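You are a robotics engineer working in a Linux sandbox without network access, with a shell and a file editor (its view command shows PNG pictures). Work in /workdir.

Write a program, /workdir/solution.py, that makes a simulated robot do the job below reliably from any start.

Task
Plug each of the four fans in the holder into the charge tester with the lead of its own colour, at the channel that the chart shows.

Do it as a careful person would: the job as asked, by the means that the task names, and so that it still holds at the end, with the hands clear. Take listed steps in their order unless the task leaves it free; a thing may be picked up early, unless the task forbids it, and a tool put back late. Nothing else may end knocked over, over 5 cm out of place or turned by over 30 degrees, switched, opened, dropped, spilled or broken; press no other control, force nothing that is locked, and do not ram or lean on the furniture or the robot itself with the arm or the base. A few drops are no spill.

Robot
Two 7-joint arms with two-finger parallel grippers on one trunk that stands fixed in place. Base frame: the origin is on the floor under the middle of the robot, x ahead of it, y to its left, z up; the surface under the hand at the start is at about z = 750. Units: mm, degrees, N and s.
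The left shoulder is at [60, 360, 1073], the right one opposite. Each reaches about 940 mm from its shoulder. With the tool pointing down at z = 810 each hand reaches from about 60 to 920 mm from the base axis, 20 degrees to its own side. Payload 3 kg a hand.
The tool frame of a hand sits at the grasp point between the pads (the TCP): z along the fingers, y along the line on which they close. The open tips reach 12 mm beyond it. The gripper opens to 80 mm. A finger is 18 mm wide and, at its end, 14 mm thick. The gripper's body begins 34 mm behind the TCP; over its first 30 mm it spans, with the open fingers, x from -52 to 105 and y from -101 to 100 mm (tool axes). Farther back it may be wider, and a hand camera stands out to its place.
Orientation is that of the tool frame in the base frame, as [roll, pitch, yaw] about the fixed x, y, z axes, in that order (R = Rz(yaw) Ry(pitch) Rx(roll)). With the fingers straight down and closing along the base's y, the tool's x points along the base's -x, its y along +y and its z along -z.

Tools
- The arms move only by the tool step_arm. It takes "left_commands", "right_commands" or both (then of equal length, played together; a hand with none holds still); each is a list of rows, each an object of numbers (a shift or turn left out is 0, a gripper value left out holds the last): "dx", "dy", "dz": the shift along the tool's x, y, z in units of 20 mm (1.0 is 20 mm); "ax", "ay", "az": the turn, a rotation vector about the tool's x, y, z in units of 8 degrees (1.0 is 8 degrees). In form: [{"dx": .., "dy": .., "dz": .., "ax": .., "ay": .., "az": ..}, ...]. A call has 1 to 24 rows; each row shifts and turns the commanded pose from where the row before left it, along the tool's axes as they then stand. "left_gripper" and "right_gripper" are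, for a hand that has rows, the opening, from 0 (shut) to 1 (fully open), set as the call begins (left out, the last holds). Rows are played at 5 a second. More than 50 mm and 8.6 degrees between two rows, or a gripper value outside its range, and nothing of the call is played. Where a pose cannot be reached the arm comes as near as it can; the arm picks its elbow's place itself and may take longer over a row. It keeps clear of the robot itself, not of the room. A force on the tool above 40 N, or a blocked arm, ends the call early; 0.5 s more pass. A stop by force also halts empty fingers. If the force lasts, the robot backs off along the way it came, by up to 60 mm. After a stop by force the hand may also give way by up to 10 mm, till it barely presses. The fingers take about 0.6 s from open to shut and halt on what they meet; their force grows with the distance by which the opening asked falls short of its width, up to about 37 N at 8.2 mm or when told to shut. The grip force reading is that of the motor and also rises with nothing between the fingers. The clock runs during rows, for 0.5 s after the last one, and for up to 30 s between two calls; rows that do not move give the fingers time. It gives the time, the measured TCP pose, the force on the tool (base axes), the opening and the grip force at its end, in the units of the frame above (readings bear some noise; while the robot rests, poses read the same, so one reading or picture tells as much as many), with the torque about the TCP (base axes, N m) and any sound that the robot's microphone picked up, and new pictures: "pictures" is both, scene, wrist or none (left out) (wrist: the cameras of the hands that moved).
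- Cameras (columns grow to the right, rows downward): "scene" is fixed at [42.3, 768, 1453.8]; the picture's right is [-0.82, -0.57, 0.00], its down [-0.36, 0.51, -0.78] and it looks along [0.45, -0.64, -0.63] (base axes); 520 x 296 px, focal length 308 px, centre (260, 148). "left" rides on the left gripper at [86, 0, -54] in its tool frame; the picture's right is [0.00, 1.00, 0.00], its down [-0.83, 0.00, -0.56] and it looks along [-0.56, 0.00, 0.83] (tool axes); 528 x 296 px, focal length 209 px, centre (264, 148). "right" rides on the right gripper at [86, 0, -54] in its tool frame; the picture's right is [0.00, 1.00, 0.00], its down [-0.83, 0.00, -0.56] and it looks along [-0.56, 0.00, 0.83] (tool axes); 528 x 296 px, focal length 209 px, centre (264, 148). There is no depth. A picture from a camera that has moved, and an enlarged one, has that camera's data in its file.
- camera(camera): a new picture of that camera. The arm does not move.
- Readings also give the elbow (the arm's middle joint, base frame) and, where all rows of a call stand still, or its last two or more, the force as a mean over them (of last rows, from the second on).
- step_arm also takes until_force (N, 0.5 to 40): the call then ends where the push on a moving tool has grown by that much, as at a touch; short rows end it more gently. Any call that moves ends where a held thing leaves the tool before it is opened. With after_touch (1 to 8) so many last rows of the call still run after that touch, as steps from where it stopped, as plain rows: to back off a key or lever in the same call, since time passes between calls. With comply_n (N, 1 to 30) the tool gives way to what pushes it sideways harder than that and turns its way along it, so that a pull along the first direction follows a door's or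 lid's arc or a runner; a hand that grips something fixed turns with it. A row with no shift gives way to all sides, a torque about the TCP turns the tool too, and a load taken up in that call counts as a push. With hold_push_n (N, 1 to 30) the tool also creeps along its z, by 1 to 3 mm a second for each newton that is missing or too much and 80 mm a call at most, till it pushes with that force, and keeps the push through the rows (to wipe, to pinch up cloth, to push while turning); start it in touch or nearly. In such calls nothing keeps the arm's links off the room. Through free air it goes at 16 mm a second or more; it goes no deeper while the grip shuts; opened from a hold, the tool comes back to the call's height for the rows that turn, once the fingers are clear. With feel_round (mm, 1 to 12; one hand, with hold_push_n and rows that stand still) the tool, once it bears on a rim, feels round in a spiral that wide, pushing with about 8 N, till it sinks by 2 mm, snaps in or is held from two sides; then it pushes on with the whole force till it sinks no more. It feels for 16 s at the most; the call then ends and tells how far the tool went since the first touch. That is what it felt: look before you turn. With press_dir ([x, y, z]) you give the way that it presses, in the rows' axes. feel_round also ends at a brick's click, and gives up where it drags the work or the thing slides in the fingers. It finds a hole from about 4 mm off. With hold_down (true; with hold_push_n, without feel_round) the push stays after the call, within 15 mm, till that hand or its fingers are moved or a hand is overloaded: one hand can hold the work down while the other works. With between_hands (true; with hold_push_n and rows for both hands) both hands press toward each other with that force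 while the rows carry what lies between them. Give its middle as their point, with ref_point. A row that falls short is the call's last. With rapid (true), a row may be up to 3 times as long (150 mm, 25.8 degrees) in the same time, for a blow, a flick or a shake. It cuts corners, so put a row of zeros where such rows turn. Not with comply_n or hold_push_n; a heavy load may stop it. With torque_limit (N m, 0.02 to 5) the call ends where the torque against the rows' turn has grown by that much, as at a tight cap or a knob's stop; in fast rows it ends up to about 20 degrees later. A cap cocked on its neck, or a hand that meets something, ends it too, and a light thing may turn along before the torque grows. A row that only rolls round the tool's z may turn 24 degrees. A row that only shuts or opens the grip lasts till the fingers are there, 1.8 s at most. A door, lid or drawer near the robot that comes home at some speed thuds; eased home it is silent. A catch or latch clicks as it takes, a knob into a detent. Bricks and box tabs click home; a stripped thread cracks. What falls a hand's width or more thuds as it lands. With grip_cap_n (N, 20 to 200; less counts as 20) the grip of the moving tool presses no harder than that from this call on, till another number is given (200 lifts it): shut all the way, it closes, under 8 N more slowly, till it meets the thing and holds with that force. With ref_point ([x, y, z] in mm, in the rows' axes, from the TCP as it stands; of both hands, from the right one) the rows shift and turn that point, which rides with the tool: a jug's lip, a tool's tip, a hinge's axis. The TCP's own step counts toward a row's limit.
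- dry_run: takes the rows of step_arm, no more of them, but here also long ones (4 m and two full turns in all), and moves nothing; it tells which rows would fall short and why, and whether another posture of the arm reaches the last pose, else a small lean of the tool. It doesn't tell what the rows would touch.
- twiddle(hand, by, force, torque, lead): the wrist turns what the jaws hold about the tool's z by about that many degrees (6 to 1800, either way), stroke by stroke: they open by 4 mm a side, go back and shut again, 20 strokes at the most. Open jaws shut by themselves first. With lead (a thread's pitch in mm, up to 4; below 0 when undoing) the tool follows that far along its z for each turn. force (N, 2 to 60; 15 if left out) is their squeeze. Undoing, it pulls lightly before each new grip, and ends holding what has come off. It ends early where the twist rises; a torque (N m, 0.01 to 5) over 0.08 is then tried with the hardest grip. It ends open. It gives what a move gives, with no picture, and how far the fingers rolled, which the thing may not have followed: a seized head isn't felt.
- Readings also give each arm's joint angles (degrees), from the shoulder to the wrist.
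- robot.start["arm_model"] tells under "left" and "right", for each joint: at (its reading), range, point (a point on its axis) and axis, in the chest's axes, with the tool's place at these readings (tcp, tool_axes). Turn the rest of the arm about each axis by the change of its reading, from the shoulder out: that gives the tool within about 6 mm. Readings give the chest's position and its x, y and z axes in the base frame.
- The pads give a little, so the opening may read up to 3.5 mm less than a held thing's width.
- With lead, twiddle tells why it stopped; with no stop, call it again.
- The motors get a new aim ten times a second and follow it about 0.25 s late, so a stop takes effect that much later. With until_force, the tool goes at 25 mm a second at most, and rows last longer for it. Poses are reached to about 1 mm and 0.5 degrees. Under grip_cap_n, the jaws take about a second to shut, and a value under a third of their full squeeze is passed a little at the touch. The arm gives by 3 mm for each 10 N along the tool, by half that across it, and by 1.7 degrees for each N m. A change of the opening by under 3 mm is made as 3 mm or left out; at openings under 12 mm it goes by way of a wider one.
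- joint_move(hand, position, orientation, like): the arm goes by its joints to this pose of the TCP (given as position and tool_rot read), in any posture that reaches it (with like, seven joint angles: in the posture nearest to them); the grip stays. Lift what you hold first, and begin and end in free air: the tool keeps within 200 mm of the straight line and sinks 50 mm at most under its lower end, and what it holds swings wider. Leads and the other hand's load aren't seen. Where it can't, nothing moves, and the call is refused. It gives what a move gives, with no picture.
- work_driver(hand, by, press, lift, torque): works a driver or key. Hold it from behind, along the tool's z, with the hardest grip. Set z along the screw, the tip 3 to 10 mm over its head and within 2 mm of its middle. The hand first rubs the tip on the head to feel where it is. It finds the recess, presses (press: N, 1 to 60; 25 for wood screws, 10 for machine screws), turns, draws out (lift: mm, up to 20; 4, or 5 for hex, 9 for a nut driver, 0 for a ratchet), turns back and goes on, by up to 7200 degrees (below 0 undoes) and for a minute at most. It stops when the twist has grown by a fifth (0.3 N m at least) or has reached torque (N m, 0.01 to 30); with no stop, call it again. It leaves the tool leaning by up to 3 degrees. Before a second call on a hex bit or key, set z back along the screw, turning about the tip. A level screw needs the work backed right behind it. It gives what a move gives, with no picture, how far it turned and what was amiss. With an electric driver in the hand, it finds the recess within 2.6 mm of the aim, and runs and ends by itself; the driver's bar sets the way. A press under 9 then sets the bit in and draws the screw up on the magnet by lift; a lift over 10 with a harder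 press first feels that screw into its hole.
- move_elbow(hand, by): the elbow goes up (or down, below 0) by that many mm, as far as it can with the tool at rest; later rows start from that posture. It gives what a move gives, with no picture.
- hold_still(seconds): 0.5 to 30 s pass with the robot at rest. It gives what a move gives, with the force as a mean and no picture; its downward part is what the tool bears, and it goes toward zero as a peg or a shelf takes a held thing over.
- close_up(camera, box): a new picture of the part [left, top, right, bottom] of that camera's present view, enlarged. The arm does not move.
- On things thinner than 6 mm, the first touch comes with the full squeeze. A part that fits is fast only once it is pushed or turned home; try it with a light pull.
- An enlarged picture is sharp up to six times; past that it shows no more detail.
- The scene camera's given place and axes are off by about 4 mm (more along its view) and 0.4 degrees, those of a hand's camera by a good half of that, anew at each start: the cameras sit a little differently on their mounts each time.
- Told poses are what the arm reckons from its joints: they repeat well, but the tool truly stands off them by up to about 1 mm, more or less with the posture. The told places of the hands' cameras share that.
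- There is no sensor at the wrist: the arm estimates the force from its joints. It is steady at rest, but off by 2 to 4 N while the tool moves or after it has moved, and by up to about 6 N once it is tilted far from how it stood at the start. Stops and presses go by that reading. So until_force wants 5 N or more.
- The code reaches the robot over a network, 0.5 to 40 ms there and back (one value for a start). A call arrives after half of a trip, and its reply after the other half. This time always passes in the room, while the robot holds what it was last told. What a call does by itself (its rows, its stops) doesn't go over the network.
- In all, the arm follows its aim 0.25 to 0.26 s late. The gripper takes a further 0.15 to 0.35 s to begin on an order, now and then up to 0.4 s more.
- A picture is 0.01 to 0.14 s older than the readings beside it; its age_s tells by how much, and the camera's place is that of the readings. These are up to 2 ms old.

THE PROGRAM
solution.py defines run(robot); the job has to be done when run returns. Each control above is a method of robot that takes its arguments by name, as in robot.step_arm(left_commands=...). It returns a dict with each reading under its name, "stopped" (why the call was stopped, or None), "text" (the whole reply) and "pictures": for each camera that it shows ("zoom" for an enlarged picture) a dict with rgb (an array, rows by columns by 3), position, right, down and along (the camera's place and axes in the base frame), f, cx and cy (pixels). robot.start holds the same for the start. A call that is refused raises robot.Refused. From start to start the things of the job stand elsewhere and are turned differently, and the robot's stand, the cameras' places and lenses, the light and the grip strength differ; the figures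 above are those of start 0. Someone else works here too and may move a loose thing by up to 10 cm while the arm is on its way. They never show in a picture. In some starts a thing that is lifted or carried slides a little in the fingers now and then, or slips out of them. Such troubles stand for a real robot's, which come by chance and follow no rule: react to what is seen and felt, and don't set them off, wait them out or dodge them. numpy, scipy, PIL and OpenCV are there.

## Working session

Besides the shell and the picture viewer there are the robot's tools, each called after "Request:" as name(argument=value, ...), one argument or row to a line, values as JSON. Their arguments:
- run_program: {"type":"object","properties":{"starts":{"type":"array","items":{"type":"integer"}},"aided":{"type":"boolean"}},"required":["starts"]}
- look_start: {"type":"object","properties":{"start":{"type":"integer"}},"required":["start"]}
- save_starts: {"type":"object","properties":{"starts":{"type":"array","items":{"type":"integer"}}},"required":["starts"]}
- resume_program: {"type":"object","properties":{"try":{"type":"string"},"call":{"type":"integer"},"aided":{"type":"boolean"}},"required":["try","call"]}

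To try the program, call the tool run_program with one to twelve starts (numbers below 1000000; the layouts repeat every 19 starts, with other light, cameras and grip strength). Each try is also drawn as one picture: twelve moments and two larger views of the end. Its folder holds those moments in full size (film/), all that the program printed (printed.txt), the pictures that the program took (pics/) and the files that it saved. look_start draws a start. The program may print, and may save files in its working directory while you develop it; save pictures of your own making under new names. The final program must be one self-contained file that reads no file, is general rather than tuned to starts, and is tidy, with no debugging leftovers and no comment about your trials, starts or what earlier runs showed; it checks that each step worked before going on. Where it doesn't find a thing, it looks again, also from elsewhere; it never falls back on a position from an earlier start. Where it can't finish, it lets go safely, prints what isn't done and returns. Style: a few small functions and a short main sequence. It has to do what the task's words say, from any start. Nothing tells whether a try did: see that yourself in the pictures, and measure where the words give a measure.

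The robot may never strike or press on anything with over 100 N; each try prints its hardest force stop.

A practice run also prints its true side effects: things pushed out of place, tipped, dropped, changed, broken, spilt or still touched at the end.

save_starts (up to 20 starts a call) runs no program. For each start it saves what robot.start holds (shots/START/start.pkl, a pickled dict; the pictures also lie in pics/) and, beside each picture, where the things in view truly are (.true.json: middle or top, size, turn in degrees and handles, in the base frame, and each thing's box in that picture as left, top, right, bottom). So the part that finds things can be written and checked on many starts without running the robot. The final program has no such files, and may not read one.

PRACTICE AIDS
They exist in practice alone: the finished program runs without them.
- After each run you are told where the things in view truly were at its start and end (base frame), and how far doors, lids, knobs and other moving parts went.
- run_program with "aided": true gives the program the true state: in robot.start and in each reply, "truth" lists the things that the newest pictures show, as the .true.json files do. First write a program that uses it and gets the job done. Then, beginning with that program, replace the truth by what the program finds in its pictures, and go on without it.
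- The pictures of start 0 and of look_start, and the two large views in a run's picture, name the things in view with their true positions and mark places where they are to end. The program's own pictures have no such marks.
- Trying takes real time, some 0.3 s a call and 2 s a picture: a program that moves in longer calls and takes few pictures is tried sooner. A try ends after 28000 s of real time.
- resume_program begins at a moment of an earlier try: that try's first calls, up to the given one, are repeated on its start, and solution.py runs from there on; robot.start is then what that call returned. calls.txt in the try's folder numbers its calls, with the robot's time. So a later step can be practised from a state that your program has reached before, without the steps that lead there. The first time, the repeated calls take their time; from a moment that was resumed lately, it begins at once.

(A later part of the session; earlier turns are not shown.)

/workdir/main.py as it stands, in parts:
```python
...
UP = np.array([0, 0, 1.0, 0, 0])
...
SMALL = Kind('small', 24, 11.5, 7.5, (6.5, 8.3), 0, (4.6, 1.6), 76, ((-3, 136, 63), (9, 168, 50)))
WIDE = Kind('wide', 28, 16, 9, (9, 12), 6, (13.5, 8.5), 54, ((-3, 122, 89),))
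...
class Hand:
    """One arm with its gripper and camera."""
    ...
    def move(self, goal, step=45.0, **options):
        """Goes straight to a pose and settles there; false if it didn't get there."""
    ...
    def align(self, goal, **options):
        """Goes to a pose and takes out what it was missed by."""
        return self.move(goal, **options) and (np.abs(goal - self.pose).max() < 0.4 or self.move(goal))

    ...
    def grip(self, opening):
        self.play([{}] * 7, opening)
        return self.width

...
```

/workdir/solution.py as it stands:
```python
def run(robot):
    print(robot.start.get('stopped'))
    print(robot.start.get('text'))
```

```bash
cd /workdir && cp main.py solution.py && cat mk.py && ls runs/053_start3040 && sed -n 1,90p runs/053_start3040/log.txt | cut -c1-230
```

```text
# mk.py [run start call] [maxpicks]: builds solution.py; exp.py is appended if EXP=1
import sys,re,os
a=sys.argv[1:];R=None
if len(a)>=3:
    L=open(f'runs/{a[0]}_start{a[1]}/log.txt').read();R=dict(mounts={},sockets={},plugged=[])
    num=lambda s:[float(x) for x in re.findall(r'-?[\d.]+',s)]
    for m in re.finditer(r'mount (\w+) (.*)',L): R['mounts'][m[1]]=num(m[2])
    for m in re.finditer(r'\] socket (\w+ \w+) P\((.*?)\)',L): R['sockets'][m[1]]=num(m[2])
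    R['plugged']=re.findall(r'\] already (\w+ \w+)',L)
    for m in re.finditer(r'\[(\d+) t=\d+\] (?:> insert \(\w+, (\w+ \w+)|< insert (True))',L):
        if int(m[1])>int(a[2]): break
        if m[2]: cur=m[2]
        else: R['plugged'].append(cur)
    R['plugged']=[p for p in R['plugged'] if p not in os.environ.get('UNPLUG','')]
    print(R['plugged']);a=a[3:]
if os.environ.get('SOCK'):
    X0,yw=map(float,os.environ['SOCK'].split(','));R=dict(mounts=None,sockets={},plugged=[])
    for i,c in enumerate(('white','pink','purple','black')):
        R['sockets']['small '+c]=[X0,yw-76*i,796.5,0];R['sockets']['wide '+c]=[X0,yw-305-54*dict(white=2,pink=4,purple=1,black=3)[c],796.5,0]
    R['plugged']=[k for k in R['sockets'] if any(p in k for p in os.environ.get('PLUGGED','small').split(','))];print(R['plugged'])
s=open('main.py').read()+f'\nRESUME = {R}\nMAXPICKS = {a[0] if a else 30}\n'+(open('exp.py').read() if os.environ.get('EXP') else '')+open('dev.py').read()
open('solution.py','w').write(s);os.system('python3 -c "import solution" && rm -f log.txt')
P.pkl
calls.txt
film
film.png
log.txt
pics
printed.txt
solution.py
[1 t=3]    . s l 7 [ 424.   342.1 1127.9] [-180.   -0. -180.] w 0.0 F [0.1 0.  0. ] q [  2 -35   1 144   0  71   3] {'left_gripper': 0.0}  
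[2 t=3]    pic 2l [198 196 330 270]
[2 t=3] mount left [86.77, 1.45, -54.95]
[3 t=5]    . s r 7 [ 679.7 -117.4 1095.3] [-180.    0.  180.] w 0.0 F [ 0.  -0.1 -0.1] q [17 20  5 88 -2 72 22] {'right_gripper': 0.0}  
[4 t=5]    pic 4r [198 196 330 270]
[4 t=5] mount right [86.06, 0.86, -53.59]
[5 t=7]    . j l 0 [ 480.   480.6 1100. ] [-180.    0.  180.] w 0.0 F [ 0.  -1.1 -0.5] q [  7 -22 -21 136  -8  65 -10] {'hand': 'left', 'position': [480, 480, 1100], 'orientation': [180.0, 0.0, 180.0], 'like': [0, -30, 0, 130, 0, 
[5 t=7] > find_sockets (right, wide) 
[6 t=9]    . s r 8 [ 479.9  -99.6 1200.2] [180.   0. 180.] w 79.6 F [ 0.2 -3.2  2.9] q [ 21 -13   9 114   2  79  30] {'right_gripper': 1.0}  
[7 t=9]    pic 7r None
[8 t=12]    . j r 0 [477.3 -47.2 901.1] [180.  10. 180.] w 79.6 F [-0.8 -0.8  2.7] q [-61 -48 101 134  63  46  -2] {'hand': 'right', 'position': [478.0, -47.527038626609446, 901.5], 'orientation': [180.0, 10.000000000000002, 180.0
[9 t=12]    pic 9r [ 59.  35. 466. 263.]
[10 t=14]    . s r 5 [481.1  30.3 856.8] [-180.   -0.  179.] w 79.6 F [-1.7 -3.3  3.8] q [-74 -52 112 117  61  57   6]   
[11 t=15]    . s r 3 [479.9  31.5 856.1] [-180.    0.  179.] w 79.6 F [-1.  -1.5  3.1] q [-74 -52 112 118  61  57   6]   
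[12 t=15]    pic 12r [196. 154. 328. 228.]
[13 t=17]    . s r 4 [479.8 -23.5 856.3] [-180.    0.  179.] w 79.6 F [-0.7 -1.5  3.5] q [-72 -50 110 125  62  54   0]   
[14 t=18]    . s r 3 [479.6 -23.4 856.2] [180.  -0. 179.] w 79.6 F [-0.9 -2.7  3.8] q [-73 -50 110 125  62  54   0]   
[15 t=18]    pic 15r [197. 154. 329. 228.]
[16 t=19]    . s r 4 [478.4 -76.3 857.4] [180.  -0. 179.] w 79.6 F [-1.7 -1.2  2.6] q [-72 -48 107 131  63  53  -6]   
[17 t=20]    . s r 3 [478.3 -77.4 856.4] [-180.    0.  179.] w 79.6 F [-1.3 -0.5  4. ] q [-72 -48 107 132  63  52  -6]   
[18 t=20]    pic 18r [198. 153. 330. 227.]
[19 t=22]    . s r 4 [ 477.7 -131.2  856.2] [180.  -0. 179.] w 79.6 F [ 0.7 -1.8  2.1] q [-73 -46 105 137  64  51 -13]   
[20 t=22]    pic 20r [197. 154. 329. 228.]
[20 t=22] < find_sockets ((P([509.   30.7 796.5] -0), P([509.5 -23.3 796.5] -0), P([509.4 -77.1 796.5] -0), P([ 509.  -131.4  796.5] -0)), [[-0.2 -0.3  0.3]
 [-0.3 -0.3  0.3]
 [-0.3 -0.3  0.3]
 [-0.2 -0.3  0.3]])
[20 t=22] > find_chart (right, P([509.   30.7 796.5] -0)) 
[21 t=24]    . s r 9 [ 528.7   11.2 1086.4] [-180.   30. -180.] w 79.6 F [-1.2 -1.9  3.8] q [-53 -56  82 122  54  48   7]   
[22 t=24]    pic 22r [ 98.  50. 428. 235.]
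[22 t=24] < find_chart ~
[23 t=28]    . j r 0 [ 479.8 -479.8 1100.4] [180.   0. 180.] w 79.6 F [-1.3 -0.9  3.5] q [  6 -22 -20 136  -8  65  -9] {'hand': 'right', 'position': [480, -480, 1100], 'orientation': [180.0, 0.0, 180.0], 'like': [0, -30, 0, 130, 0
[23 t=28] > find_sockets (left, small) 
[24 t=30]    . s l 7 [ 480.7  328.6 1199.4] [ 180.   -0. -180.] w 80.1 F [-0.3  0.7 -1.1] q [ 12 -25  -7 125  -3  80   7] {'left_gripper': 1.0}  
[25 t=30]    pic 25l None
[26 t=33]    . j l 0 [479.9 240.5 901. ] [-180.   10.  180.] w 80.1 F [ 0.4  0.1 -0.4] q [-66 -49  90 149  72  47 -31] {'hand': 'left', 'position': [480.0, 240.2898678414096, 901.5], 'orientation': [180.0, 10.000000000000002, 180.
[27 t=33]    pic 27l [ 60.  34. 466. 262.]
[28 t=35]    . s l 6 [477.6 389.5 857.9] [180.   0. 180.] w 80.1 F [ 0.8  1.1 -0.4] q [-94 -46  98 147  67  50 -49]   
[29 t=36]    . s l 3 [477.8 389.  856.5] [ 180.   -0. -180.] w 80.1 F [0.4 1.6 0.5] q [-94 -46  98 147  67  50 -49]   
[30 t=36]    pic 30l [196. 153. 328. 227.]
[31 t=38]    . s l 4 [477.7 313.2 856.5] [ 180.   -0. -180.] w 80.1 F [-0.1  1.6 -0.2] q [-84 -46  98 147  68  51 -39]   
[32 t=38]    pic 32l [196. 153. 328. 227.]
[33 t=39]    . s l 4 [477.7 237.2 856.4] [-180.   -0.  180.] w 80.1 F [ 1.1  1.5 -0.4] q [-77 -48 100 144  68  52 -29]   
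[34 t=39]    pic 34l [197. 153. 329. 227.]
[35 t=41]    . s l 4 [478.9 161.1 856.4] [-180.   -0.  180.] w 80.1 F [-0.1  1.8  0.2] q [-73 -49 102 139  67  53 -19]   
[36 t=42]    . s l 3 [478.  161.2 856.2] [ 180.    0. -180.] w 80.1 F [0.2 1.7 0.8] q [-72 -49 102 139  67  53 -18]   
[37 t=42]    pic 37l [196. 153. 328. 227.]
[37 t=42] < find_sockets ((P([508.4 390.2 796.5] 0), P([508.4 314.3 796.5] 0), P([508.3 238.5 796.5] 0), P([508.4 162.  796.5] 0)), [[ 0.3  0.   0. ]
 [ 0.1  0.4  0. ]
 [-0.2  0.6  0.6]
 [-0.4  0.   0.1]])
[37 t=42] socket small white P([508.4 390.2 796.5] 0) err [-1.6  0.2  0. ]
[37 t=42] socket wide white P([509.5 -23.3 796.5] -0) err [-0.5 -0.3  0. ]
[37 t=42] socket small pink P([508.4 314.3 796.5] 0) err [-1.6  0.3  0. ]
[37 t=42] socket wide pink P([ 509.  -131.4  796.5] -0) err [-1.  -0.4  0. ]
[37 t=42] socket small purple P([508.3 238.5 796.5] 0) err [-1.7  0.5  0. ]
[37 t=42] socket wide purple P([509.   30.7 796.5] -0) err [-1.  -0.3  0. ]
[37 t=42] socket small black P([508.4 162.  796.5] 0) err [-1.6  0.   0. ]
[37 t=42] socket wide black P([509.4 -77.1 796.5] -0) err [-0.6 -0.1  0. ]
[37 t=42] > plug_in (left, small, (small white, wide white, small pink, wide pink, small purple, wide purple, small black, wide black)) 
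[38 t=43]    . s l 3 [477.8 161.5 869.8] [-180.   -0. -180.] w 80.1 F [-0.4  1.3  0.6] q [-71 -49  99 139  66  55 -18]   
[39 t=45]    . j l 0 [ 428.3  326.3 1001.6] [ 180.  -28. -180.] w 80.1 F [ 1.   0.6 -0.8] q [-68 -24  68 136  19  84 -14] {'hand': 'left', 'position': [428.34875, 326.2436178414096, 1001.5], 'orientation': [180.0, -28.0, 180.0], '
[40 t=46]    . s l 3 [ 428.4  326.3 1001.5] [-180.  -28.  180.] w 0.0 F [ 0.7  0.9 -0.5] q [-68 -23  69 135  19  84 -14] {'left_gripper': 0.0}  
[41 t=46]    pic 41l None
[42 t=46]    pic 42l [104  30 424 210]
[42 t=46]   find small black at [372.3 372.2 754. ] h 94 err [-0.5  0.8] 1.0 z [750.0, 757.0] tilt 90
[42 t=46]   find small purple at [458.3 369.2 754. ] h 82 err [-1.5  0.5] -6.0 z [750.0, 757.0] tilt 90
[42 t=46]   find small pink at [392.3 490.2 754. ] h 86 err [-2.6  1.4] -2.0 z [750.0, 757.0] tilt 90
[42 t=46]   find small white at [405.3 307.2 754. ] h 97 err [-1.5  0.3] -1.0 z [750.0, 757.0] tilt 90
[43 t=46] > pick (left, small black, P([372.3 372.2 754. ] 94), Grasp(pinch=False, turn=0, tilt=0)) 
[44 t=60]    . s l 15 [372.4 370.5 821.2] [-180.    0.  -86.] w 20.0 F [-0.1  1.  -0.6] q [-80 -34  97 164  74  35  42] {'left_gripper': 0.24375}  
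[45 t=60]    pic 45l [116.  72. 409. 237.]
[45 t=60]   fit 0.98 at [372.8 371.2 753.8] h 94 err [-1.5  0.4] 1.0 z [750.0, 757.0] tilt 90
[46 t=62]    . s l 3 [373.5 369.6 797.1] [-180.    0.  -86.] w 20.0 F [-0.1  1.5 -0.9] q [-89 -34 108 162  81  32  38]   
[47 t=65]    . s l 9 [372.7 369.8 771.5] [180.   0. -86.] w 20.0 F [-0.1  1.2  0.4] q [-96 -38 117 159  88  33  33] {'until_force': 10}  
[48 t=66]    . s l 3 [372.6 369.9 771.5] [180.  -0. -86.] w 20.0 F [0.  1.  0.4] q [-97 -38 117 160  89  33  32]   
[49 t=68]    . s l 7 [373.1 369.6 771.6] [180.  -0. -86.] w 9.9 F [0.  1.  0.1] q [-97 -38 117 159  89  33  32] {'left_gripper': 0.125}  
[50 t=70]    . s l 7 [373.1 369.6 771.6] [180.  -0. -86.] w 20.0 F [0. 1. 0.] q [-97 -38 117 159  89  33  32] {'left_gripper': 0.24375}  
[51 t=72]    . s l 4 [372.9 369.  765.8] [-180.    0.  -86.] w 20.0 F [0.3 1.  0.3] q [-98 -39 119 159  91  33  31] {'until_force': 10}  
[52 t=73]    . s l 3 [372.2 369.7 765.9] [180.   0. -86.] w 20.0 F [0.3 0.8 0.1] q [-98 -39 119 159  90  33  32]   
[53 t=75]    . s l 7 [372.3 369.7 765.9] [180.   0. -86.] w 11.4 F [0.2 0.6 0.2] q [-98 -39 119 159  90  33  32] {'left_gripper': 0.125}  
[54 t=78]    . s l 15 [373.7 370.3 762.4] [-180.    0.  -86.] w 11.7 F [-0.3  0.6 -1.1] q [-98 -40 120 158  92  34  30] {'until_force': 18} stopped in row 11 (left hand): the force on the tool passed its limit at 40 N (the reading
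[55 t=80]    . s l 7 [373.7 370.2 762.3] [-180.    0.  -86.] w 10.9 F [-0.4  0.5 -1.1] q [-98 -40 120 158  92  34  30] {'left_gripper': 0.0}  
[55 t=80] < pick P([372.8 371.2 753.8] 94)
[55 t=80] > insert (left, small black, P([372.8 371.2 753.8] 94), Grasp(pinch=False, turn=0, tilt=0)) 
[56 t=82]    . s l 5 [373.1 369.8 801.8] [-180.    0.  -86.] w 10.9 F [ 0.5  1.8 -1. ] q [-87 -34 106 163  79  32  39]   
[57 t=85]    . s l 15 [435.  162.3 836.1] [ 180.    0. -180.] w 10.9 F [ 0.2  2.5 -0.2] q [-75 -28 112 148  52  33  -9]   
[58 t=86]    . s l 4 [459.8 162.  824.9] [-180.   -0.  180.] w 10.9 F [-0.1  1.7  0.6] q [-84 -31 117 143  55  34 -12]   
[59 t=86]    pic 59l [176 170 352 268]
[59 t=86] INHAND rel [ 7.2  0.  -7.9] yaw -90.0 tilt 90 h 8.0 hand tilt -0 w 10.9
```

```bash
cd /workdir && for r in runs/053_start30* runs/051_start3026; do echo == $r; grep -B1 -A1 "'until_force': 18" $r/log.txt | grep -v '^--' | sed -e 's/ q \[[^]]*\]//' -e 's/(the reading.*//' | cut -c1-190; done | head -150; cat dev.py | head -80
```

```text
== runs/053_start3035
[72 t=114]    . s l 7 [376.8 440.8 765.5] [-180.    0.  -47.] w 11.6 F [0.6 0.5 1.2] {'left_gripper': 0.125}  
[73 t=116]    . s l 14 [376.7 441.  763.9] [180.   0. -47.] w 11.6 F [1.  0.2 1.5] {'until_force': 18} stopped in row 7 (left hand): the force on the tool changed by as much as was asked; th
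[74 t=118]    . s l 7 [376.7 440.9 763.9] [180.   0. -47.] w 10.8 F [0.8 0.5 1.1] {'left_gripper': 0.0}  
[124 t=221]    . s l 7 [366.8 432.9 766.5] [180.   0. -82.] w 11.6 F [2.9 2.3 2. ] {'left_gripper': 0.125}  
[125 t=224]    . s l 16 [366.6 432.7 762.3] [-180.   -0.  -82.] w 11.8 F [2.6 1.6 3.7] {'until_force': 18} stopped in row 12 (left hand): the force on the tool changed by as much as was aske
[126 t=226]    . s l 7 [366.6 432.9 762.3] [-180.   -0.  -82.] w 11.2 F [2.9 2.1 2.6] {'left_gripper': 0.0}  
[179 t=307]    . s l 7 [382.1 375.5 766.4] [-180.    0. -101.] w 11.6 F [0.9 0.3 1.3] {'left_gripper': 0.125}  
[180 t=310]    . s l 16 [380.2 374.9 765.7] [ 180.    0. -101.] w 11.8 F [-0.5  1.1  6. ] {'until_force': 18} stopped in row 12 (left hand): the force on the tool passed its limit at 40 N 
[181 t=310]    . s l 7 [381.6 375.  762.4] [ 180.   -0. -101.] w 11.2 F [0.2 0.5 1.4] {'left_gripper': 0.0} stopped in row 1 (left hand): the force on the tool passed its limit at 41 N 
[229 t=396]    . s l 7 [360.7 473.9 766.3] [-180.    0.  -81.] w 11.6 F [0.8 0.7 2.6] {'left_gripper': 0.125}  
[230 t=398]    . s l 15 [360.8 473.3 762.3] [-180.    0.  -81.] w 11.8 F [2.4 1.4 1.3] {'until_force': 18} stopped in row 9 (left hand): the force on the tool passed its limit at 40 N 
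[231 t=400]    . s l 7 [361.2 473.9 762.3] [180.   0. -81.] w 11.2 F [1.4 1.  0.7] {'left_gripper': 0.0}  
[282 t=503]    . s r 7 [ 315.8 -118.6  767.4] [180.   6.  86.] w 15.6 F [0.3 0.1 1.8] {'right_gripper': 0.18125}  
[283 t=507]    . s r 16 [ 314.7 -118.1  763. ] [-180.    6.   86.] w 15.8 F [-1.2 -0.1  1.7] {'until_force': 18} stopped in row 15 (right hand): the force on the tool changed by as much as w
[284 t=509]    . s r 7 [ 314.8 -118.2  763.1] [-180.    6.   86.] w 15.2 F [-0.2  0.2  0.6] {'right_gripper': 0.0}  
[312 t=566]    . s r 7 [364.8   1.4 767.4] [180.   6.  82.] w 15.6 F [-0.8  0.  -1.2] {'right_gripper': 0.18125}  
[313 t=570]    . s r 16 [365.1   1.8 762.9] [180.   6.  82.] w 15.8 F [-2.2  1.9 15.5] {'until_force': 18}  
[314 t=572]    . s r 7 [365.2   1.9 762.9] [180.   6.  82.] w 15.2 F [-1.3  1.3 15.1] {'right_gripper': 0.0}  
[360 t=655]    . s r 7 [329.8   8.7 767.3] [180.   6.  71.] w 15.6 F [-0.6 -0.1  0. ] {'right_gripper': 0.18125}  
[361 t=658]    . s r 16 [330.3   8.8 765.9] [180.   6.  71.] w 15.8 F [-0.8  0.1  2.2] {'until_force': 18} stopped in row 12 (right hand): the force on the tool changed by as much as was ask
[362 t=660]    . s r 7 [330.6   8.5 766. ] [-180.    6.   71.] w 15.2 F [ 0.2 -0.5  4.1] {'right_gripper': 0.0}  
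[389 t=716]    . s r 7 [354.2 -49.7 767.9] [180.   6.  82.] w 14.0 F [-0.3  1.1  0.2] {'right_gripper': 0.18125}  
[390 t=719]    . s r 16 [353.8 -49.5 763.2] [180.   6.  82.] w 14.0 F [-2.4  0.4  1.3] {'until_force': 18} stopped in row 15 (right hand): the force on the tool changed by as much as was ask
[391 t=722]    . s r 7 [353.8 -49.5 763.2] [180.   6.  82.] w 8.4 F [-2.   0.3  1. ] {'right_gripper': 0.0}  
[416 t=771]    . s r 7 [324.2 -93.5 767.9] [-180.    6.   65.] w 14.0 F [-0.1  0.6  0.9] {'right_gripper': 0.18125}  
[417 t=774]    . s r 16 [324.  -93.3 763.1] [-180.    6.   65.] w 14.0 F [-0.8  0.4  2.2] {'until_force': 18} stopped in row 14 (right hand): the force on the tool changed by as much as was 
[418 t=776]    . s r 7 [323.9 -93.3 763.1] [-180.    6.   65.] w 8.4 F [-0.6  0.7  2.2] {'right_gripper': 0.0}  
[445 t=828]    . s r 7 [ 319.  -141.4  768.1] [-180.    6.   67.] w 15.6 F [-1.5  0.1  0.8] {'right_gripper': 0.18125}  
[446 t=831]    . s r 17 [ 318.9 -141.1  763.2] [-180.    6.   67.] w 15.8 F [-2.4  2.7  2.2] {'until_force': 18} stopped in row 15 (right hand): the force on the tool changed by as much as w
[447 t=833]    . s r 7 [ 319.3 -141.3  763.2] [-180.    6.   67.] w 15.2 F [-1.9  1.9  0.8] {'right_gripper': 0.0}  
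[473 t=878]    . s r 7 [281.2 -63.3 767.7] [-180.    6.   75.] w 15.6 F [-0.7  0.2  1.3] {'right_gripper': 0.18125}  
[474 t=881]    . s r 16 [281.4 -62.8 763.1] [-180.    6.   75.] w 15.8 F [-0.3  0.8  0.3] {'until_force': 18} stopped in row 14 (right hand): the force on the tool changed by as much as was 
[475 t=884]    . s r 7 [281.3 -63.3 763.1] [-180.    6.   75.] w 15.2 F [-0.7  1.3  0.2] {'right_gripper': 0.0}  
== runs/053_start3036
[55 t=77]    . s l 7 [385.9 309.  766. ] [180.   0. -96.] w 11.6 F [ 0.7 -2.   0.2] {'left_gripper': 0.125}  
[56 t=79]    . s l 15 [386.  309.3 763.8] [-180.    0.  -96.] w 11.6 F [-0.3 -2.5  2.7] {'until_force': 18} stopped in row 11 (left hand): the force on the tool changed by as much as was ask
[57 t=82]    . s l 7 [386.  309.3 763.8] [-180.    0.  -96.] w 10.8 F [ 0.2 -1.5 -0.2] {'left_gripper': 0.0}  
[105 t=171]    . s l 7 [360.9 254.9 765.6] [-180.   -0.  -79.] w 11.6 F [-1.9 -0.9  0.3] {'left_gripper': 0.125}  
[106 t=174]    . s l 15 [360.9 255.  762.4] [180.  -0. -79.] w 11.8 F [-1.4 -1.9  0.1] {'until_force': 18} stopped in row 13 (left hand): the force on the tool passed its limit at 40 N 
[107 t=176]    . s l 7 [360.9 255.  762.4] [180.  -0. -79.] w 11.0 F [-1.2 -1.6 -1.2] {'left_gripper': 0.0}  
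[133 t=225]    . s l 7 [320.7 367.5 766.3] [180.  -0. -96.] w 11.6 F [-0.2 -1.7 -1.8] {'left_gripper': 0.125}  
[134 t=227]    . s l 15 [320.7 367.8 763.6] [180.  -0. -96.] w 11.6 F [ 0.1 -1.  -2.3] {'until_force': 18} stopped in row 8 (left hand): the force on the tool changed by as much as was asked
[135 t=229]    . s l 7 [320.8 367.8 763.7] [-180.    0.  -96.] w 10.8 F [ 0.2 -0.1 -1.8] {'left_gripper': 0.0}  
[161 t=279]    . s l 7 [406.5 391.5 765.6] [-180.    0.  -90.] w 11.6 F [-2.  -0.6 -0.1] {'left_gripper': 0.125}  
[162 t=282]    . s l 15 [405.5 387.2 768.6] [-180.   -0.  -90.] w 11.8 F [ 2.3 -3.4  2.2] {'until_force': 18} stopped in row 11 (left hand): the force on the tool passed its limit at 40 N 
[163 t=284]    . s l 7 [405.7 387.4 768.3] [180.  -0. -90.] w 19.8 F [-2.  -0.8 -0.4] {'left_gripper': 0.24375}  
[201 t=344]    . s l 7 [374.  378.6 768.3] [180.  15. -81.] w 11.6 F [-0.4 -1.  -1.7] {'left_gripper': 0.125}  
[202 t=347]    . s l 15 [374.  378.2 764.8] [-180.   15.  -81.] w 11.8 F [ 0.4 -2.  -0.4] {'until_force': 18} stopped in row 12 (left hand): the force on the tool changed by as much as was a
[203 t=350]    . s l 7 [374.2 379.1 764.5] [-180.   15.  -81.] w 11.0 F [-0.6 -0.3 -0.3] {'left_gripper': 0.0}  
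[252 t=446]    . s r 7 [ 363.  -232.1  767.4] [180.   6.  77.] w 15.6 F [-1.9 -1.1 -0.6] {'right_gripper': 0.18125}  
[253 t=449]    . s r 16 [ 363.4 -231.6  763.2] [180.   6.  77.] w 15.8 F [-5.8 -1.  14.9] {'until_force': 18}  
[254 t=452]    . s r 7 [ 363.5 -231.6  763.1] [180.   6.  77.] w 15.0 F [-5.2 -0.8 14.7] {'right_gripper': 0.0}  
[302 t=543]    . s r 7 [ 360.6 -103.6  767.4] [180.   6.  82.] w 15.6 F [-1.4 -0.2  0.5] {'right_gripper': 0.18125}  
[303 t=546]    . s r 16 [ 360.6 -103.   763.4] [180.   6.  82.] w 15.8 F [-1.9 -0.6 -0.4] {'until_force': 18} stopped in row 16 (right hand): the force on the tool changed by as much as was 
[304 t=548]    . s r 7 [ 360.6 -103.   763.4] [180.   6.  82.] w 15.0 F [-1.8 -0.8 -0.2] {'right_gripper': 0.0}  
[332 t=600]    . s r 7 [ 270.3 -145.4  767.8] [-180.    6.   86.] w 15.6 F [-2.1 -0.1  0.2] {'right_gripper': 0.18125}  
[333 t=604]    . s r 16 [ 270.  -144.8  763.1] [-180.    6.   86.] w 15.8 F [-1.6 -0.8 -0.2] {'until_force': 18} stopped in row 14 (right hand): the force on the tool changed by as much as w
[334 t=606]    . s r 7 [ 270.1 -144.9  763.1] [-180.    6.   86.] w 15.0 F [-1.7 -0.9 -0.3] {'right_gripper': 0.0}  
[359 t=651]    . s r 7 [ 324.2 -223.7  767.9] [-180.    6.   80.] w 15.6 F [-1.1 -0.4  0. ] {'right_gripper': 0.18125}  
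[360 t=654]    . s r 16 [ 324.5 -224.7  763.1] [180.   6.  80.] w 15.8 F [-1.2 -0.5  1.4] {'until_force': 18} stopped in row 13 (right hand): the force on the tool changed by as much as was 
[361 t=657]    . s r 7 [ 324.4 -224.8  763.1] [180.   6.  80.] w 15.0 F [-1.7 -0.7  0.4] {'right_gripper': 0.0}  
[389 t=710]    . s r 7 [ 383.1 -172.1  767.9] [-180.    6.   81.] w 15.6 F [-2.   0.3  0.6] {'right_gripper': 0.18125}  
[390 t=714]    . s r 16 [ 383.3 -171.6  763.2] [180.   6.  81.] w 15.8 F [-2.1  0.7  3. ] {'until_force': 18} stopped in row 15 (right hand): the force on the tool changed by as much as was 
[391 t=716]    . s r 7 [ 383.3 -171.6  763.3] [180.   6.  81.] w 15.0 F [-0.8  0.  -0.3] {'right_gripper': 0.0}  
== runs/053_start3040
[53 t=75]    . s l 7 [372.3 369.7 765.9] [180.   0. -86.] w 11.4 F [0.2 0.6 0.2] {'left_gripper': 0.125}  
[54 t=78]    . s l 15 [373.7 370.3 762.4] [-180.    0.  -86.] w 11.7 F [-0.3  0.6 -1.1] {'until_force': 18} stopped in row 11 (left hand): the force on the tool passed its limit at 40 N 
[55 t=80]    . s l 7 [373.7 370.2 762.3] [-180.    0.  -86.] w 10.9 F [-0.4  0.5 -1.1] {'left_gripper': 0.0}  
[102 t=172]    . s l 7 [377.4 391.2 766.2] [-180.   -0.  -84.] w 11.4 F [0.7 0.5 1.3] {'left_gripper': 0.125}  
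[103 t=175]    . s l 15 [378.  391.1 763.5] [-180.   -0.  -84.] w 11.7 F [0.8 0.6 1.1] {'until_force': 18} stopped in row 11 (left hand): the force on the tool changed by as much as was aske
[104 t=177]    . s l 7 [377.9 391.1 763.5] [-180.   -0.  -84.] w 10.9 F [0.7 0.7 0.9] {'left_gripper': 0.0}  
[152 t=259]    . s l 7 [393.2 490.4 765.9] [-180.    0.  -92.] w 11.4 F [ 1.  -0.3  0. ] {'left_gripper': 0.125}  
[153 t=261]    . s l 15 [393.1 490.7 763.4] [180.   0. -92.] w 11.7 F [ 1.4 -0.7  1.2] {'until_force': 18} stopped in row 11 (left hand): the force on the tool changed by as much as was aske
[154 t=264]    . s l 7 [393.9 490.4 763.5] [180.   0. -92.] w 10.7 F [0.7 0.  0. ] {'left_gripper': 0.0}  
[180 t=306]    . s l 7 [370.1 391.7 766.1] [180.  -0. -98.] w 11.4 F [0.7 1.  1.8] {'left_gripper': 0.125}  
[181 t=309]    . s l 15 [370.3 391.8 763.8] [180.  -0. -98.] w 11.7 F [0.7 0.7 2.4] {'until_force': 18} stopped in row 11 (left hand): the force on the tool changed by as much as was asked; 
[182 t=312]    . s l 7 [370.3 391.8 763.8] [180.  -0. -98.] w 10.7 F [1.1 0.9 0.9] {'left_gripper': 0.0}  
[255 t=456]    . s r 7 [345.5 -98.  767.7] [180.   6.  79.] w 15.6 F [-0.3 -3.4  3.5] {'right_gripper': 0.18125}  
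[256 t=459]    . s r 16 [345.7 -97.8 766.1] [-180.    6.   79.] w 15.6 F [-0.2 -2.5  7.3] {'until_force': 18} stopped in row 9 (right hand): the force on the tool changed by as much as was a
[257 t=461]    . s r 7 [345.5 -98.3 766.1] [-180.    6.   79.] w 14.8 F [-0.9 -2.2  5. ] {'right_gripper': 0.0}  
[285 t=516]    . s r 7 [396.3   0.3 768.2] [-180.    6.   84.] w 15.6 F [-2.2 -1.2  4.9] {'right_gripper': 0.18125}  
[286 t=519]    . s r 17 [396.2   0.1 766.2] [-180.    6.   84.] w 15.6 F [ 0.8 -1.9  6.7] {'until_force': 18} stopped in row 13 (right hand): the force on the tool changed by as much as was 
[287 t=522]    . s r 7 [395.8  -0.  766. ] [-180.    6.   84.] w 15.1 F [-0.9 -1.5  8.1] {'right_gripper': 0.0}  
[310 t=565]    . s r 7 [325.3 -55.6 768. ] [-180.    6.   86.] w 15.6 F [-1.2 -2.8  8.9] {'right_gripper': 0.18125}  
[311 t=567]    . s r 16 [325.8 -55.1 766.3] [-180.    6.   86.] w 15.6 F [-2.4 -0.8  6.8] {'until_force': 18} stopped in row 11 (right hand): the force on the tool changed by as much as was 
[312 t=569]    . s r 7 [325.9 -55.1 766.2] [-180.    6.   86.] w 14.8 F [-1.1 -1.1  7.8] {'right_gripper': 0.0}  
[340 t=624]    . s r 7 [ 384.9 -144.8  768.3] [180.   6.  90.] w 15.6 F [-0.8 -3.4  3.8] {'right_gripper': 0.18125}  
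[341 t=627]    . s r 17 [ 385.3 -144.7  763.4] [180.   6.  90.] w 15.6 F [-0.4 -2.8  4.8] {'until_force': 18} stopped in row 14 (right hand): the force on the tool changed by as much as was 
[342 t=629]    . s r 7 [ 385.3 -144.7  763.4] [180.   6.  90.] w 15.1 F [-0.1 -2.1  3.7] {'right_gripper': 0.0}  
[370 t=683]    . s r 7 [ 335.9 -125.8  767.5] [180.   6.  84.] w 15.6 F [-0.1 -1.9  5.1] {'right_gripper': 0.18125}  
[371 t=686]    . s r 16 [ 336.5 -125.6  763.4] [-180.    6.   84.] w 15.6 F [-0.7 -3.8  3. ] {'until_force': 18} stopped in row 11 (right hand): the force on the tool passed its limit at 40 
[372 t=688]    . s r 7 [ 336.6 -125.6  763.4] [-180.    6.   84.] w 15.1 F [-1.4 -3.3  3.2] {'right_gripper': 0.0}  
== runs/051_start3026
[20 t=884]    . s r 7 [ 365.5 -227.3  768. ] [-180.    6.   67.] w 14.0 F [-0.1 -0.8  0.4] {'right_gripper': 0.18125}  
[21 t=888]    . s r 16 [ 365.2 -227.6  762.8] [-180.    6.   67.] w 14.0 F [0.1 0.8 1.4] {'until_force': 18} stopped in row 14 (right hand): the force on the tool changed by as much as was a
[22 t=890]    . s r 7 [ 365.2 -227.6  762.8] [-180.    6.   67.] w 8.6 F [1.3 1.2 1.9] {'right_gripper': 0.0}  
[47 t=934]    . s r 7 [ 339.4 -212.2  767.7] [-180.    6.   45.] w 14.0 F [-1.2  0.7  1.3] {'right_gripper': 0.18125}  
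[48 t=938]    . s r 16 [ 339.4 -212.4  763.1] [180.   6.  45.] w 14.0 F [-0.5 -0.1  2.1] {'until_force': 18} stopped in row 13 (right hand): the force on the tool changed by as much as was a
[49 t=940]    . s r 7 [ 339.4 -212.4  763.1] [180.   6.  45.] w 8.6 F [0.4 0.3 0.6] {'right_gripper': 0.0}  
[76 t=986]    . s r 7 [ 363.6 -227.9  767.3] [180.   6.  67.] w 14.0 F [1.3 0.7 1.4] {'right_gripper': 0.18125}  
[77 t=990]    . s r 16 [ 361.9 -228.5  763. ] [-180.    6.   67.] w 14.0 F [0.5 0.2 1.6] {'until_force': 18} stopped in row 15 (right hand): the force on the tool changed by as much as was a
[78 t=992]    . s r 7 [ 361.9 -228.5  762.9] [-180.    6.   67.] w 8.6 F [-0.2  0.5  2.5] {'right_gripper': 0.0}  
[107 t=1045]    . s r 7 [ 348.1 -222.   768. ] [-180.    6.   54.] w 17.2 F [ 0.4 -0.2  2.1] {'right_gripper': 0.18125}  
[108 t=1048]    . s r 16 [ 347.9 -221.3  763.1] [180.   6.  54.] w 17.6 F [ 0.2 -0.8  0.5] {'until_force': 18} stopped in row 13 (right hand): the force on the tool changed by as much as was
[109 t=1050]    . s r 7 [ 347.8 -221.3  763. ] [-180.    6.   54.] w 16.8 F [ 0.1 -0.9  0.7] {'right_gripper': 0.0}  
[134 t=1091]    . s r 7 [ 336.2 -201.8  768.1] [-180.    6.   52.] w 17.2 F [-0.3  0.   3. ] {'right_gripper': 0.18125}  
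[135 t=1094]    . s r 17 [ 335.9 -201.6  763. ] [-180.    6.   52.] w 16.4 F [-0.8  0.   2.1] {'until_force': 18} stopped in row 11 (right hand): the force on the tool passed its limit at 40
[136 t=1096]    . s r 7 [ 335.9 -201.6  763. ] [-180.    6.   52.] w 16.0 F [-0.6 -0.5  1.3] {'right_gripper': 0.0}  


# ================================================================ development logging
import pickle, re, time, traceback
np.set_printoptions(precision=1, suppress=True, linewidth=220)
LOG = open('log.txt', 'w'); PICS = {}; TRUTH = {}; STATE = dict(n=0, t=0); DATA = []
def log(*a):
    print(f"[{STATE['n']} t={STATE['t']:.0f}]", *a, file=LOG, flush=True)
class Proxy:
    def __init__(self, robot):
        self._r = robot; self.Refused = robot.Refused; self.start = robot.start
        for t in robot.start.get('truth') or []: TRUTH[t['name']] = t
    def __getattr__(self, name):
        f = getattr(self._r, name)
        def call(**k):
            r = f(**k); STATE['n'] += 1; STATE['t'] = r.get('t', STATE['t'])
            for t in r.get('truth') or []: TRUTH[t['name']] = t
            heard = re.findall(r'heard: [^\n]*', r.get('text', ''))
            if name in ('step_arm', 'joint_move'):
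                s = k.get('hand') or ('left' if 'left_commands' in k else 'right')
                opts = {a: b for a, b in k.items() if not a.endswith('commands') and a != 'press_dir'}
                log('   .', name[0], s[0], len(k.get(s + '_commands', [])), np.array(r[s + '_position']), np.array(r[s + '_tool_rot']).round(), 'w', r[s + '_grip_width'],
                    'F', np.array(r[s + '_force']), 'q', np.array(r[s + '_joint angles']).round().astype(int), opts or '', (r['stopped'] or '')[:150], heard or '')
            elif name == 'dry_run' and 'every row' not in r['text']: log('   dry', r['text'][:200])
            if heard: log('HEARD', heard)
            return r
        return call
def true_plug(end):
    t = TRUTH.get(f'{end.kind.name} {end.colour} plug')
    if t is None: return None
    h = wrapped(t['yaw'] + 90)
    return Place(Place(np.array(t['centre'], float), h).at(-end.kind.tip[0] / 2), h), t
def err(plug, end):
    tp = true_plug(end)
    if tp is None or plug is None: return f'{plug} truth {tp and tp[1]}'
    p, t = tp
    return f"at {plug.point} h {plug.heading:.0f} err {((plug.point - p.point) @ turned(p.heading))[:2]} {wrapped(plug.heading - p.heading):.1f} z {t['foot_top_z']} tilt {t['tilt']}"
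def brief(x):
    if isinstance(x, End): return f'{x.kind.name} {x.colour}'
    if isinstance(x, Place): return f'P({x.point} {x.heading:.0f})'
    if isinstance(x, Kind): return x.name
    if isinstance(x, Hand): return x.side
    if isinstance(x, (list, tuple)): return '(' + ', '.join(map(brief, x)) + ')'
    if isinstance(x, (Room, TopView, dict)): return '~'
    return str(x)
def trace(name):
    f = globals().get(name)
    if f is None: return
    def g(*a, **k):
        log('>', name, brief(a), k or ''); r = f(*a, **k); log('<', name, brief(r)); return r
    globals()[name] = g
for _n in 'pick set_down insert tug touch_down find_sockets find_chart press_home roll_over plug_in'.split(): trace(_n)
_pick = pick
def pick(*a):
    if STATE.get('picks', 0) >= MAXPICKS: raise RuntimeError('dev abort')
    r = _pick(*a); STATE['miss'] = 0 if r else STATE.get('miss', 0) + 1; STATE['picks'] = STATE.get('picks', 0) + 1
    if STATE['miss'] >= 7: raise RuntimeError('dev abort')
    return r
_look = Hand.look
def look(self, box=None):
    p = _look(self, box); key = f"{STATE['n']}{self.side[0]}"
    PICS[key] = dict(p, rgb=p['rgb'].astype(np.uint8), truth=dict(TRUTH), pose=self.pose.copy()); log('   pic', key, box and np.round(box)); return p
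Hand.look = look
_cal = Hand.calibrate
def cal(self):
    if RESUME and RESUME['mounts']: self.mount = np.array(RESUME['mounts'][self.side])
    else: _cal(self)
    log('mount', self.side, self.mount.round(2).tolist())
Hand.calibrate = cal
_find_plug = find_plug
def find_plug(view, end, *a):
    r = _find_plug(view, end, *a); log('  find', brief(end), err(r, end)); return r
_fit = fit_either_way
def fit_either_way(view, end, *a):
    r = _fit(view, end, *a)
    if view.step < 0.9: log('  fit %.2f' % r[0], err(r[1], end))
    return r
_plug_in0 = plug_in
def plug_in(hand, kind, ends):
    if RESUME and all(e.plugged for e in ends if e.kind is kind): return
```

```bash
cd /workdir && cat > exp_stroke.py <<'EOF'


def run(robot):
    import re
    np.set_printoptions(precision=1, suppress=True, linewidth=200)
    hand = Hand(robot, 'left', set())
    kind = SMALL
    pose = np.r_[hand.pose[:2], 762.0, hand.pose[3], 0]
    variants = [(-6, 0.8, 18), (-6, 0.4, 18), (-2, 0.8, 18), (0, 0.8, 18), (-6, 0.8, 12)]
    for rep in range(8):
        for depth, step, force in variants:
            hand.grip(kind.width + 8)
            hand.move(pose + 8 * UP)
            hand.align(pose + 0.55 * kind.height * UP, step=4, until_force=10)
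            hand.grip(kind.width - 1.5)
            z0 = hand.pose[2]
            hand.move(pose + depth * UP, step=step, until_force=force)
            r = hand.reply
            a = f"z {z0:.1f}->{hand.pose[2]:.1f} xy {hand.pose[:2] - pose[:2]} F {r['left_force']} {(r['stopped'] or '')[:90].replace('(left hand): the force on the tool', '')}"
            hand.grip(0)
            r = hand.reply
            print((depth, step, force), a, '| shut', f"{hand.pose[2]:.1f} w {hand.width}", r['left_force'][2], (r['stopped'] or '')[40:90])
    hand.grip(kind.width + 8)
    hand.move(pose + 30 * UP)
EOF
cat main.py exp_stroke.py > solution.py && python3 -c "import solution"
```

```text
(no output)
```

Request:
resume_program(
  try="052_start3040",
  call=55,
)

```text
start 3040: the program ran to its end; ended at 587 s after 272 calls; force stops 2, the hardest at 40 N; side effects: none; picture: runs/057_start3040/film.png
truly, at the start (base frame, mm): white lead middle [447.0, 53.0, 753.0]; small white plug middle [405.0, 312.0, 754.0], turned 8.0 degrees; wide white plug middle [495.0, -208.0, 754.0], turned -170.0 degrees; pink lead middle [401.0, 237.0, 753.0]; small pink plug middle [394.0, 496.0, 754.0], turned -2.0 degrees; wide pink plug middle [391.0, -25.0, 755.0], turned 171.0 degrees; purple lead middle [450.0, 110.0, 752.0]; small purple plug middle [459.0, 374.0, 754.0], turned -2.0 degrees; wide purple plug middle [438.0, -157.0, 754.0], turned 178.0 degrees; black lead middle [381.0, 115.0, 752.0]; small black plug middle [373.0, 376.0, 754.0], turned 3.0 degrees; wide black plug middle [384.0, -150.0, 754.0], turned -178.0 degrees; wiring chart middle [813.0, 127.0, 883.0], turned -90.0 degrees; pink test fan middle [598.0, 314.0, 804.0], turned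 -180.0 degrees; white test fan middle [598.0, 390.0, 804.0], turned -180.0 degrees; purple test fan middle [598.0, 238.0, 804.0], turned -180.0 degrees
truly, at the end (base frame, mm): white lead middle [447.0, 53.0, 753.0]; small white plug middle [405.0, 312.0, 754.0], turned 8.0 degrees; wide white plug middle [495.0, -208.0, 754.0], turned -170.0 degrees; pink lead middle [402.0, 237.0, 753.0]; wide pink plug middle [391.0, -27.0, 754.0], turned 170.0 degrees; purple lead middle [450.0, 110.0, 752.0]; small purple plug middle [459.0, 374.0, 754.0], turned -2.0 degrees; wide purple plug middle [438.0, -157.0, 754.0], turned 178.0 degrees; black lead middle [381.0, 117.0, 752.0]; small black plug middle [373.0, 381.0, 754.0], turned 3.0 degrees; wide black plug middle [384.0, -151.0, 754.0], turned -178.0 degrees; white test fan middle [598.0, 390.0, 804.0], turned -180.0 degrees; pink test fan middle [598.0, 314.0, 804.0], turned -180.0 degrees; purple test fan middle [598.0, 238.0, 804.0], turned -180.0 degrees; red tape gun middle [459.0, 624.0, 779.0], turned 10.0 degrees; black test fan middle [598.0, 162.0, 804.0], turned -180.0 degrees
3.7 xy [0.  0.5] F [0.7, 0.4, 1.8] stopped in row 10  changed by as much as was asked; the  | shut 763.8 w 10.7 0.1 
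(-6, 0.4, 18) z 766.3->763.8 xy [-0.2  0.4] F [0.0, 1.3, 1.6] stopped in row 19  changed by as much as was asked; the  | shut 763.8 w 10.7 0.0 
(-2, 0.8, 18) z 766.4->763.5 xy [-0.1  0.2] F [-2.0, -0.4, 12.7]  | shut 763.5 w 10.7 13.2 
(0, 0.8, 18) z 765.4->764.9 xy [0.6 0. ] F [0.9, -1.4, 7.4]  | shut 764.9 w 10.7 10.9 
(-6, 0.8, 12) z 765.4->764.6 xy [0.5 0.3] F [-0.1, 0.9, 0.2] stopped in row 7  changed by as much as was asked; the c | shut 764.5 w 10.7 0.1 
(-6, 0.8, 18) z 766.0->763.9 xy [0.2 0.4] F [0.0, 0.2, 2.1] stopped in row 9  changed by as much as was asked; the c | shut 764.0 w 10.7 0.7 
(-6, 0.4, 18) z 766.8->762.9 xy [-0.9 -1.6] F [-0.4, 0.4, 1.7] stopped in row 20  passed its limit at 40 N (the reading | shut 762.5 w 11.2 2.7 on the tool passed its limit at 40 N (the readings
(-2, 0.8, 18) z 766.0->763.5 xy [0.1 0.4] F [-2.9, 0.4, 14.6]  | shut 763.3 w 10.9 11.3 
(0, 0.8, 18) z 766.0->764.9 xy [0.4 0.2] F [-2.5, 0.1, 9.2]  | shut 764.4 w 10.7 10.0 
(-6, 0.8, 12) z 765.5->764.9 xy [0.2 0.6] F [0.6, 0.1, 0.8] stopped in row 7  changed by as much as was asked; the c | shut 764.9 w 10.7 0.8 
(-6, 0.8, 18) z 766.3->763.5 xy [0.  0.6] F [0.2, 0.9, 1.3] stopped in row 10  changed by as much as was asked; the  | shut 763.5 w 10.7 0.7 
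(-6, 0.4, 18) z 766.0->763.8 xy [0. 0.] F [0.1, 0.9, 1.8] stopped in row 18  changed by as much as was asked; the  | shut 763.8 w 10.7 0.8 
(-2, 0.8, 18) z 766.2->763.7 xy [0.1 0.3] F [1.0, 0.8, 12.5]  | shut 763.6 w 10.7 13.7 
(0, 0.8, 18) z 766.0->764.6 xy [0.2 0.4] F [-0.6, -0.8, 12.2]  | shut 764.6 w 10.7 11.0 
(-6, 0.8, 12) z 766.4->765.9 xy [0.6 0.5] F [-0.3, 0.3, 0.7] stopped in row 7  changed by as much as was asked; the c | shut 766.0 w 10.7 0.9 
(-6, 0.8, 18) z 765.6->763.5 xy [0.1 0.6] F [-0.2, 0.0, 0.8] stopped in row 12  changed by as much as was asked; the  | shut 763.6 w 10.7 0.9 
(-6, 0.4, 18) z 765.6->763.7 xy [0.2 0.1] F [-1.2, 1.0, 1.2] stopped in row 19  changed by as much as was asked; the  | shut 763.7 w 10.7 0.5 
(-2, 0.8, 18) z 766.5->763.7 xy [0.3 0.4] F [-0.2, 1.0, 0.7] stopped in row 10  changed by as much as was asked; the  | shut 763.7 w 10.7 0.2 
(0, 0.8, 18) z 766.0->764.5 xy [0.4 0.4] F [-0.8, -0.6, 11.0]  | shut 764.4 w 10.7 9.6 
(-6, 0.8, 12) z 765.2->764.2 xy [0.4 0.3] F [0.0, 0.0, 0.0] stopped in row 7  changed by as much as was asked; the c | shut 764.2 w 10.7 -0.1
```

```bash
cd /workdir && cat > exp_stroke.py <<'EOF'


def run(robot):
    side = 'left' if robot.start['left_position'][2] < 800 else 'right'
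    hand = Hand(robot, side, set())
    kind = SMALL if side == 'left' else WIDE
    pose = np.r_[hand.pose[:2], 762.0 if side == 'left' else 762.9, hand.pose[3], kind.tilt]
    out = {}
    for rep in range(10):
        for name in ('old', 'two', 'three'):
            hand.grip(kind.width + 8)
            hand.move(pose + 8 * UP)
            hand.align(pose + 0.55 * kind.height * UP, step=4, until_force=10)
            hand.grip(kind.width - 1.5)
            marks = ''
            for goal in {'old': [-6], 'two': [1, 1], 'three': [1, 1, 1]}[name]:
                hand.move(pose + goal * UP, step=0.8, until_force=18)
                why = hand.reply['stopped'] or ''
                marks += '!' if 'limit' in why else 's' if why else '.'
            hand.grip(0)
            marks += '!' if hand.reply['stopped'] else ''
            out.setdefault(name, []).append(f"{hand.pose[2] - pose[2]:.1f}/{hand.reply[side + '_force'][2]:.0f}N{marks}")
    hand.grip(kind.width + 8)
    hand.move(pose + 30 * UP)
    for name, items in out.items():
        print(name, *items)
EOF
cat main.py exp_stroke.py > solution.py && python3 -c "import solution"; sed -n 330,334p runs/053_start3036/calls.txt; grep -n "t=600\]" runs/053_start3036/log.txt | cut -c1-120; grep -n " 600\.\| 599\." runs/053_start3036/calls.txt;  grep -n " 171\.\| 170\." runs/053_start3036/calls.txt
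```

```text
330 597.1 s step_arm
331 598.2 s step_arm
332 600.5 s step_arm
333 603.7 s step_arm
334 606.0 s step_arm
459:[332 t=600]    . s r 7 [ 270.3 -145.4  767.8] [-180.    6.   86.] w 15.6 F [-2.1 -0.1  0.2] q [-35 -60 111 160  91  
332:332 600.5 s step_arm
105:105 170.6 s step_arm
```

Request:
resume_program(
  try="052_start3040",
  call=55,
)

```text
start 3040: the program ran to its end; ended at 496 s after 233 calls; force stops 0; side effects: none; picture: runs/058_start3040/film.png
truly, at the start (base frame, mm): white lead middle [447.0, 53.0, 753.0]; small white plug middle [405.0, 312.0, 754.0], turned 8.0 degrees; wide white plug middle [495.0, -208.0, 754.0], turned -170.0 degrees; pink lead middle [401.0, 237.0, 753.0]; small pink plug middle [394.0, 496.0, 754.0], turned -2.0 degrees; wide pink plug middle [391.0, -25.0, 755.0], turned 171.0 degrees; purple lead middle [450.0, 110.0, 752.0]; small purple plug middle [459.0, 374.0, 754.0], turned -2.0 degrees; wide purple plug middle [438.0, -157.0, 754.0], turned 178.0 degrees; black lead middle [381.0, 115.0, 752.0]; small black plug middle [373.0, 376.0, 754.0], turned 3.0 degrees; wide black plug middle [384.0, -150.0, 754.0], turned -178.0 degrees; wiring chart middle [813.0, 127.0, 883.0], turned -90.0 degrees; pink test fan middle [598.0, 314.0, 804.0], turned -180.0 degrees; white test fan middle [598.0, 390.0, 804.0], turned -180.0 degrees; purple test fan middle [598.0, 238.0, 804.0], turned -180.0 degrees
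truly, at the end (base frame, mm): white lead middle [447.0, 53.0, 753.0]; small white plug middle [405.0, 312.0, 754.0], turned 8.0 degrees; wide white plug middle [495.0, -208.0, 754.0], turned -170.0 degrees; pink lead middle [402.0, 237.0, 753.0]; wide pink plug middle [391.0, -27.0, 754.0], turned 170.0 degrees; purple lead middle [450.0, 110.0, 752.0]; small purple plug middle [459.0, 374.0, 754.0], turned -2.0 degrees; wide purple plug middle [438.0, -157.0, 754.0], turned 178.0 degrees; black lead middle [381.0, 116.0, 752.0]; small black plug middle [373.0, 380.0, 754.0], turned 4.0 degrees; wide black plug middle [384.0, -151.0, 754.0], turned -178.0 degrees; white test fan middle [598.0, 390.0, 804.0], turned -180.0 degrees; pink test fan middle [598.0, 314.0, 804.0], turned -180.0 degrees; purple test fan middle [598.0, 238.0, 804.0], turned -180.0 degrees; red tape gun middle [459.0, 624.0, 779.0], turned 10.0 degrees; black test fan middle [598.0, 162.0, 804.0], turned -180.0 degrees
old 1.6/-0Ns 2.0/-0Ns 1.8/-1Ns 1.8/0Ns 1.8/0Ns 1.6/0Ns 1.6/1Ns 1.8/0Ns 1.9/0Ns 1.7/1Ns
two 2.0/8N.. 1.4/13N.. 1.6/14N.. 1.6/11N.. 1.5/12N.. 1.8/11N.. 1.6/15N.. 1.6/14N.. 1.7/11N.. 1.8/12N..
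three 1.6/13N... 1.4/13N... 1.6/17N... 1.6/14N... 1.6/14N... 1.6/14N... 1.3/15N... 1.6/13N... 1.7/13N... 1.6/14N...
```

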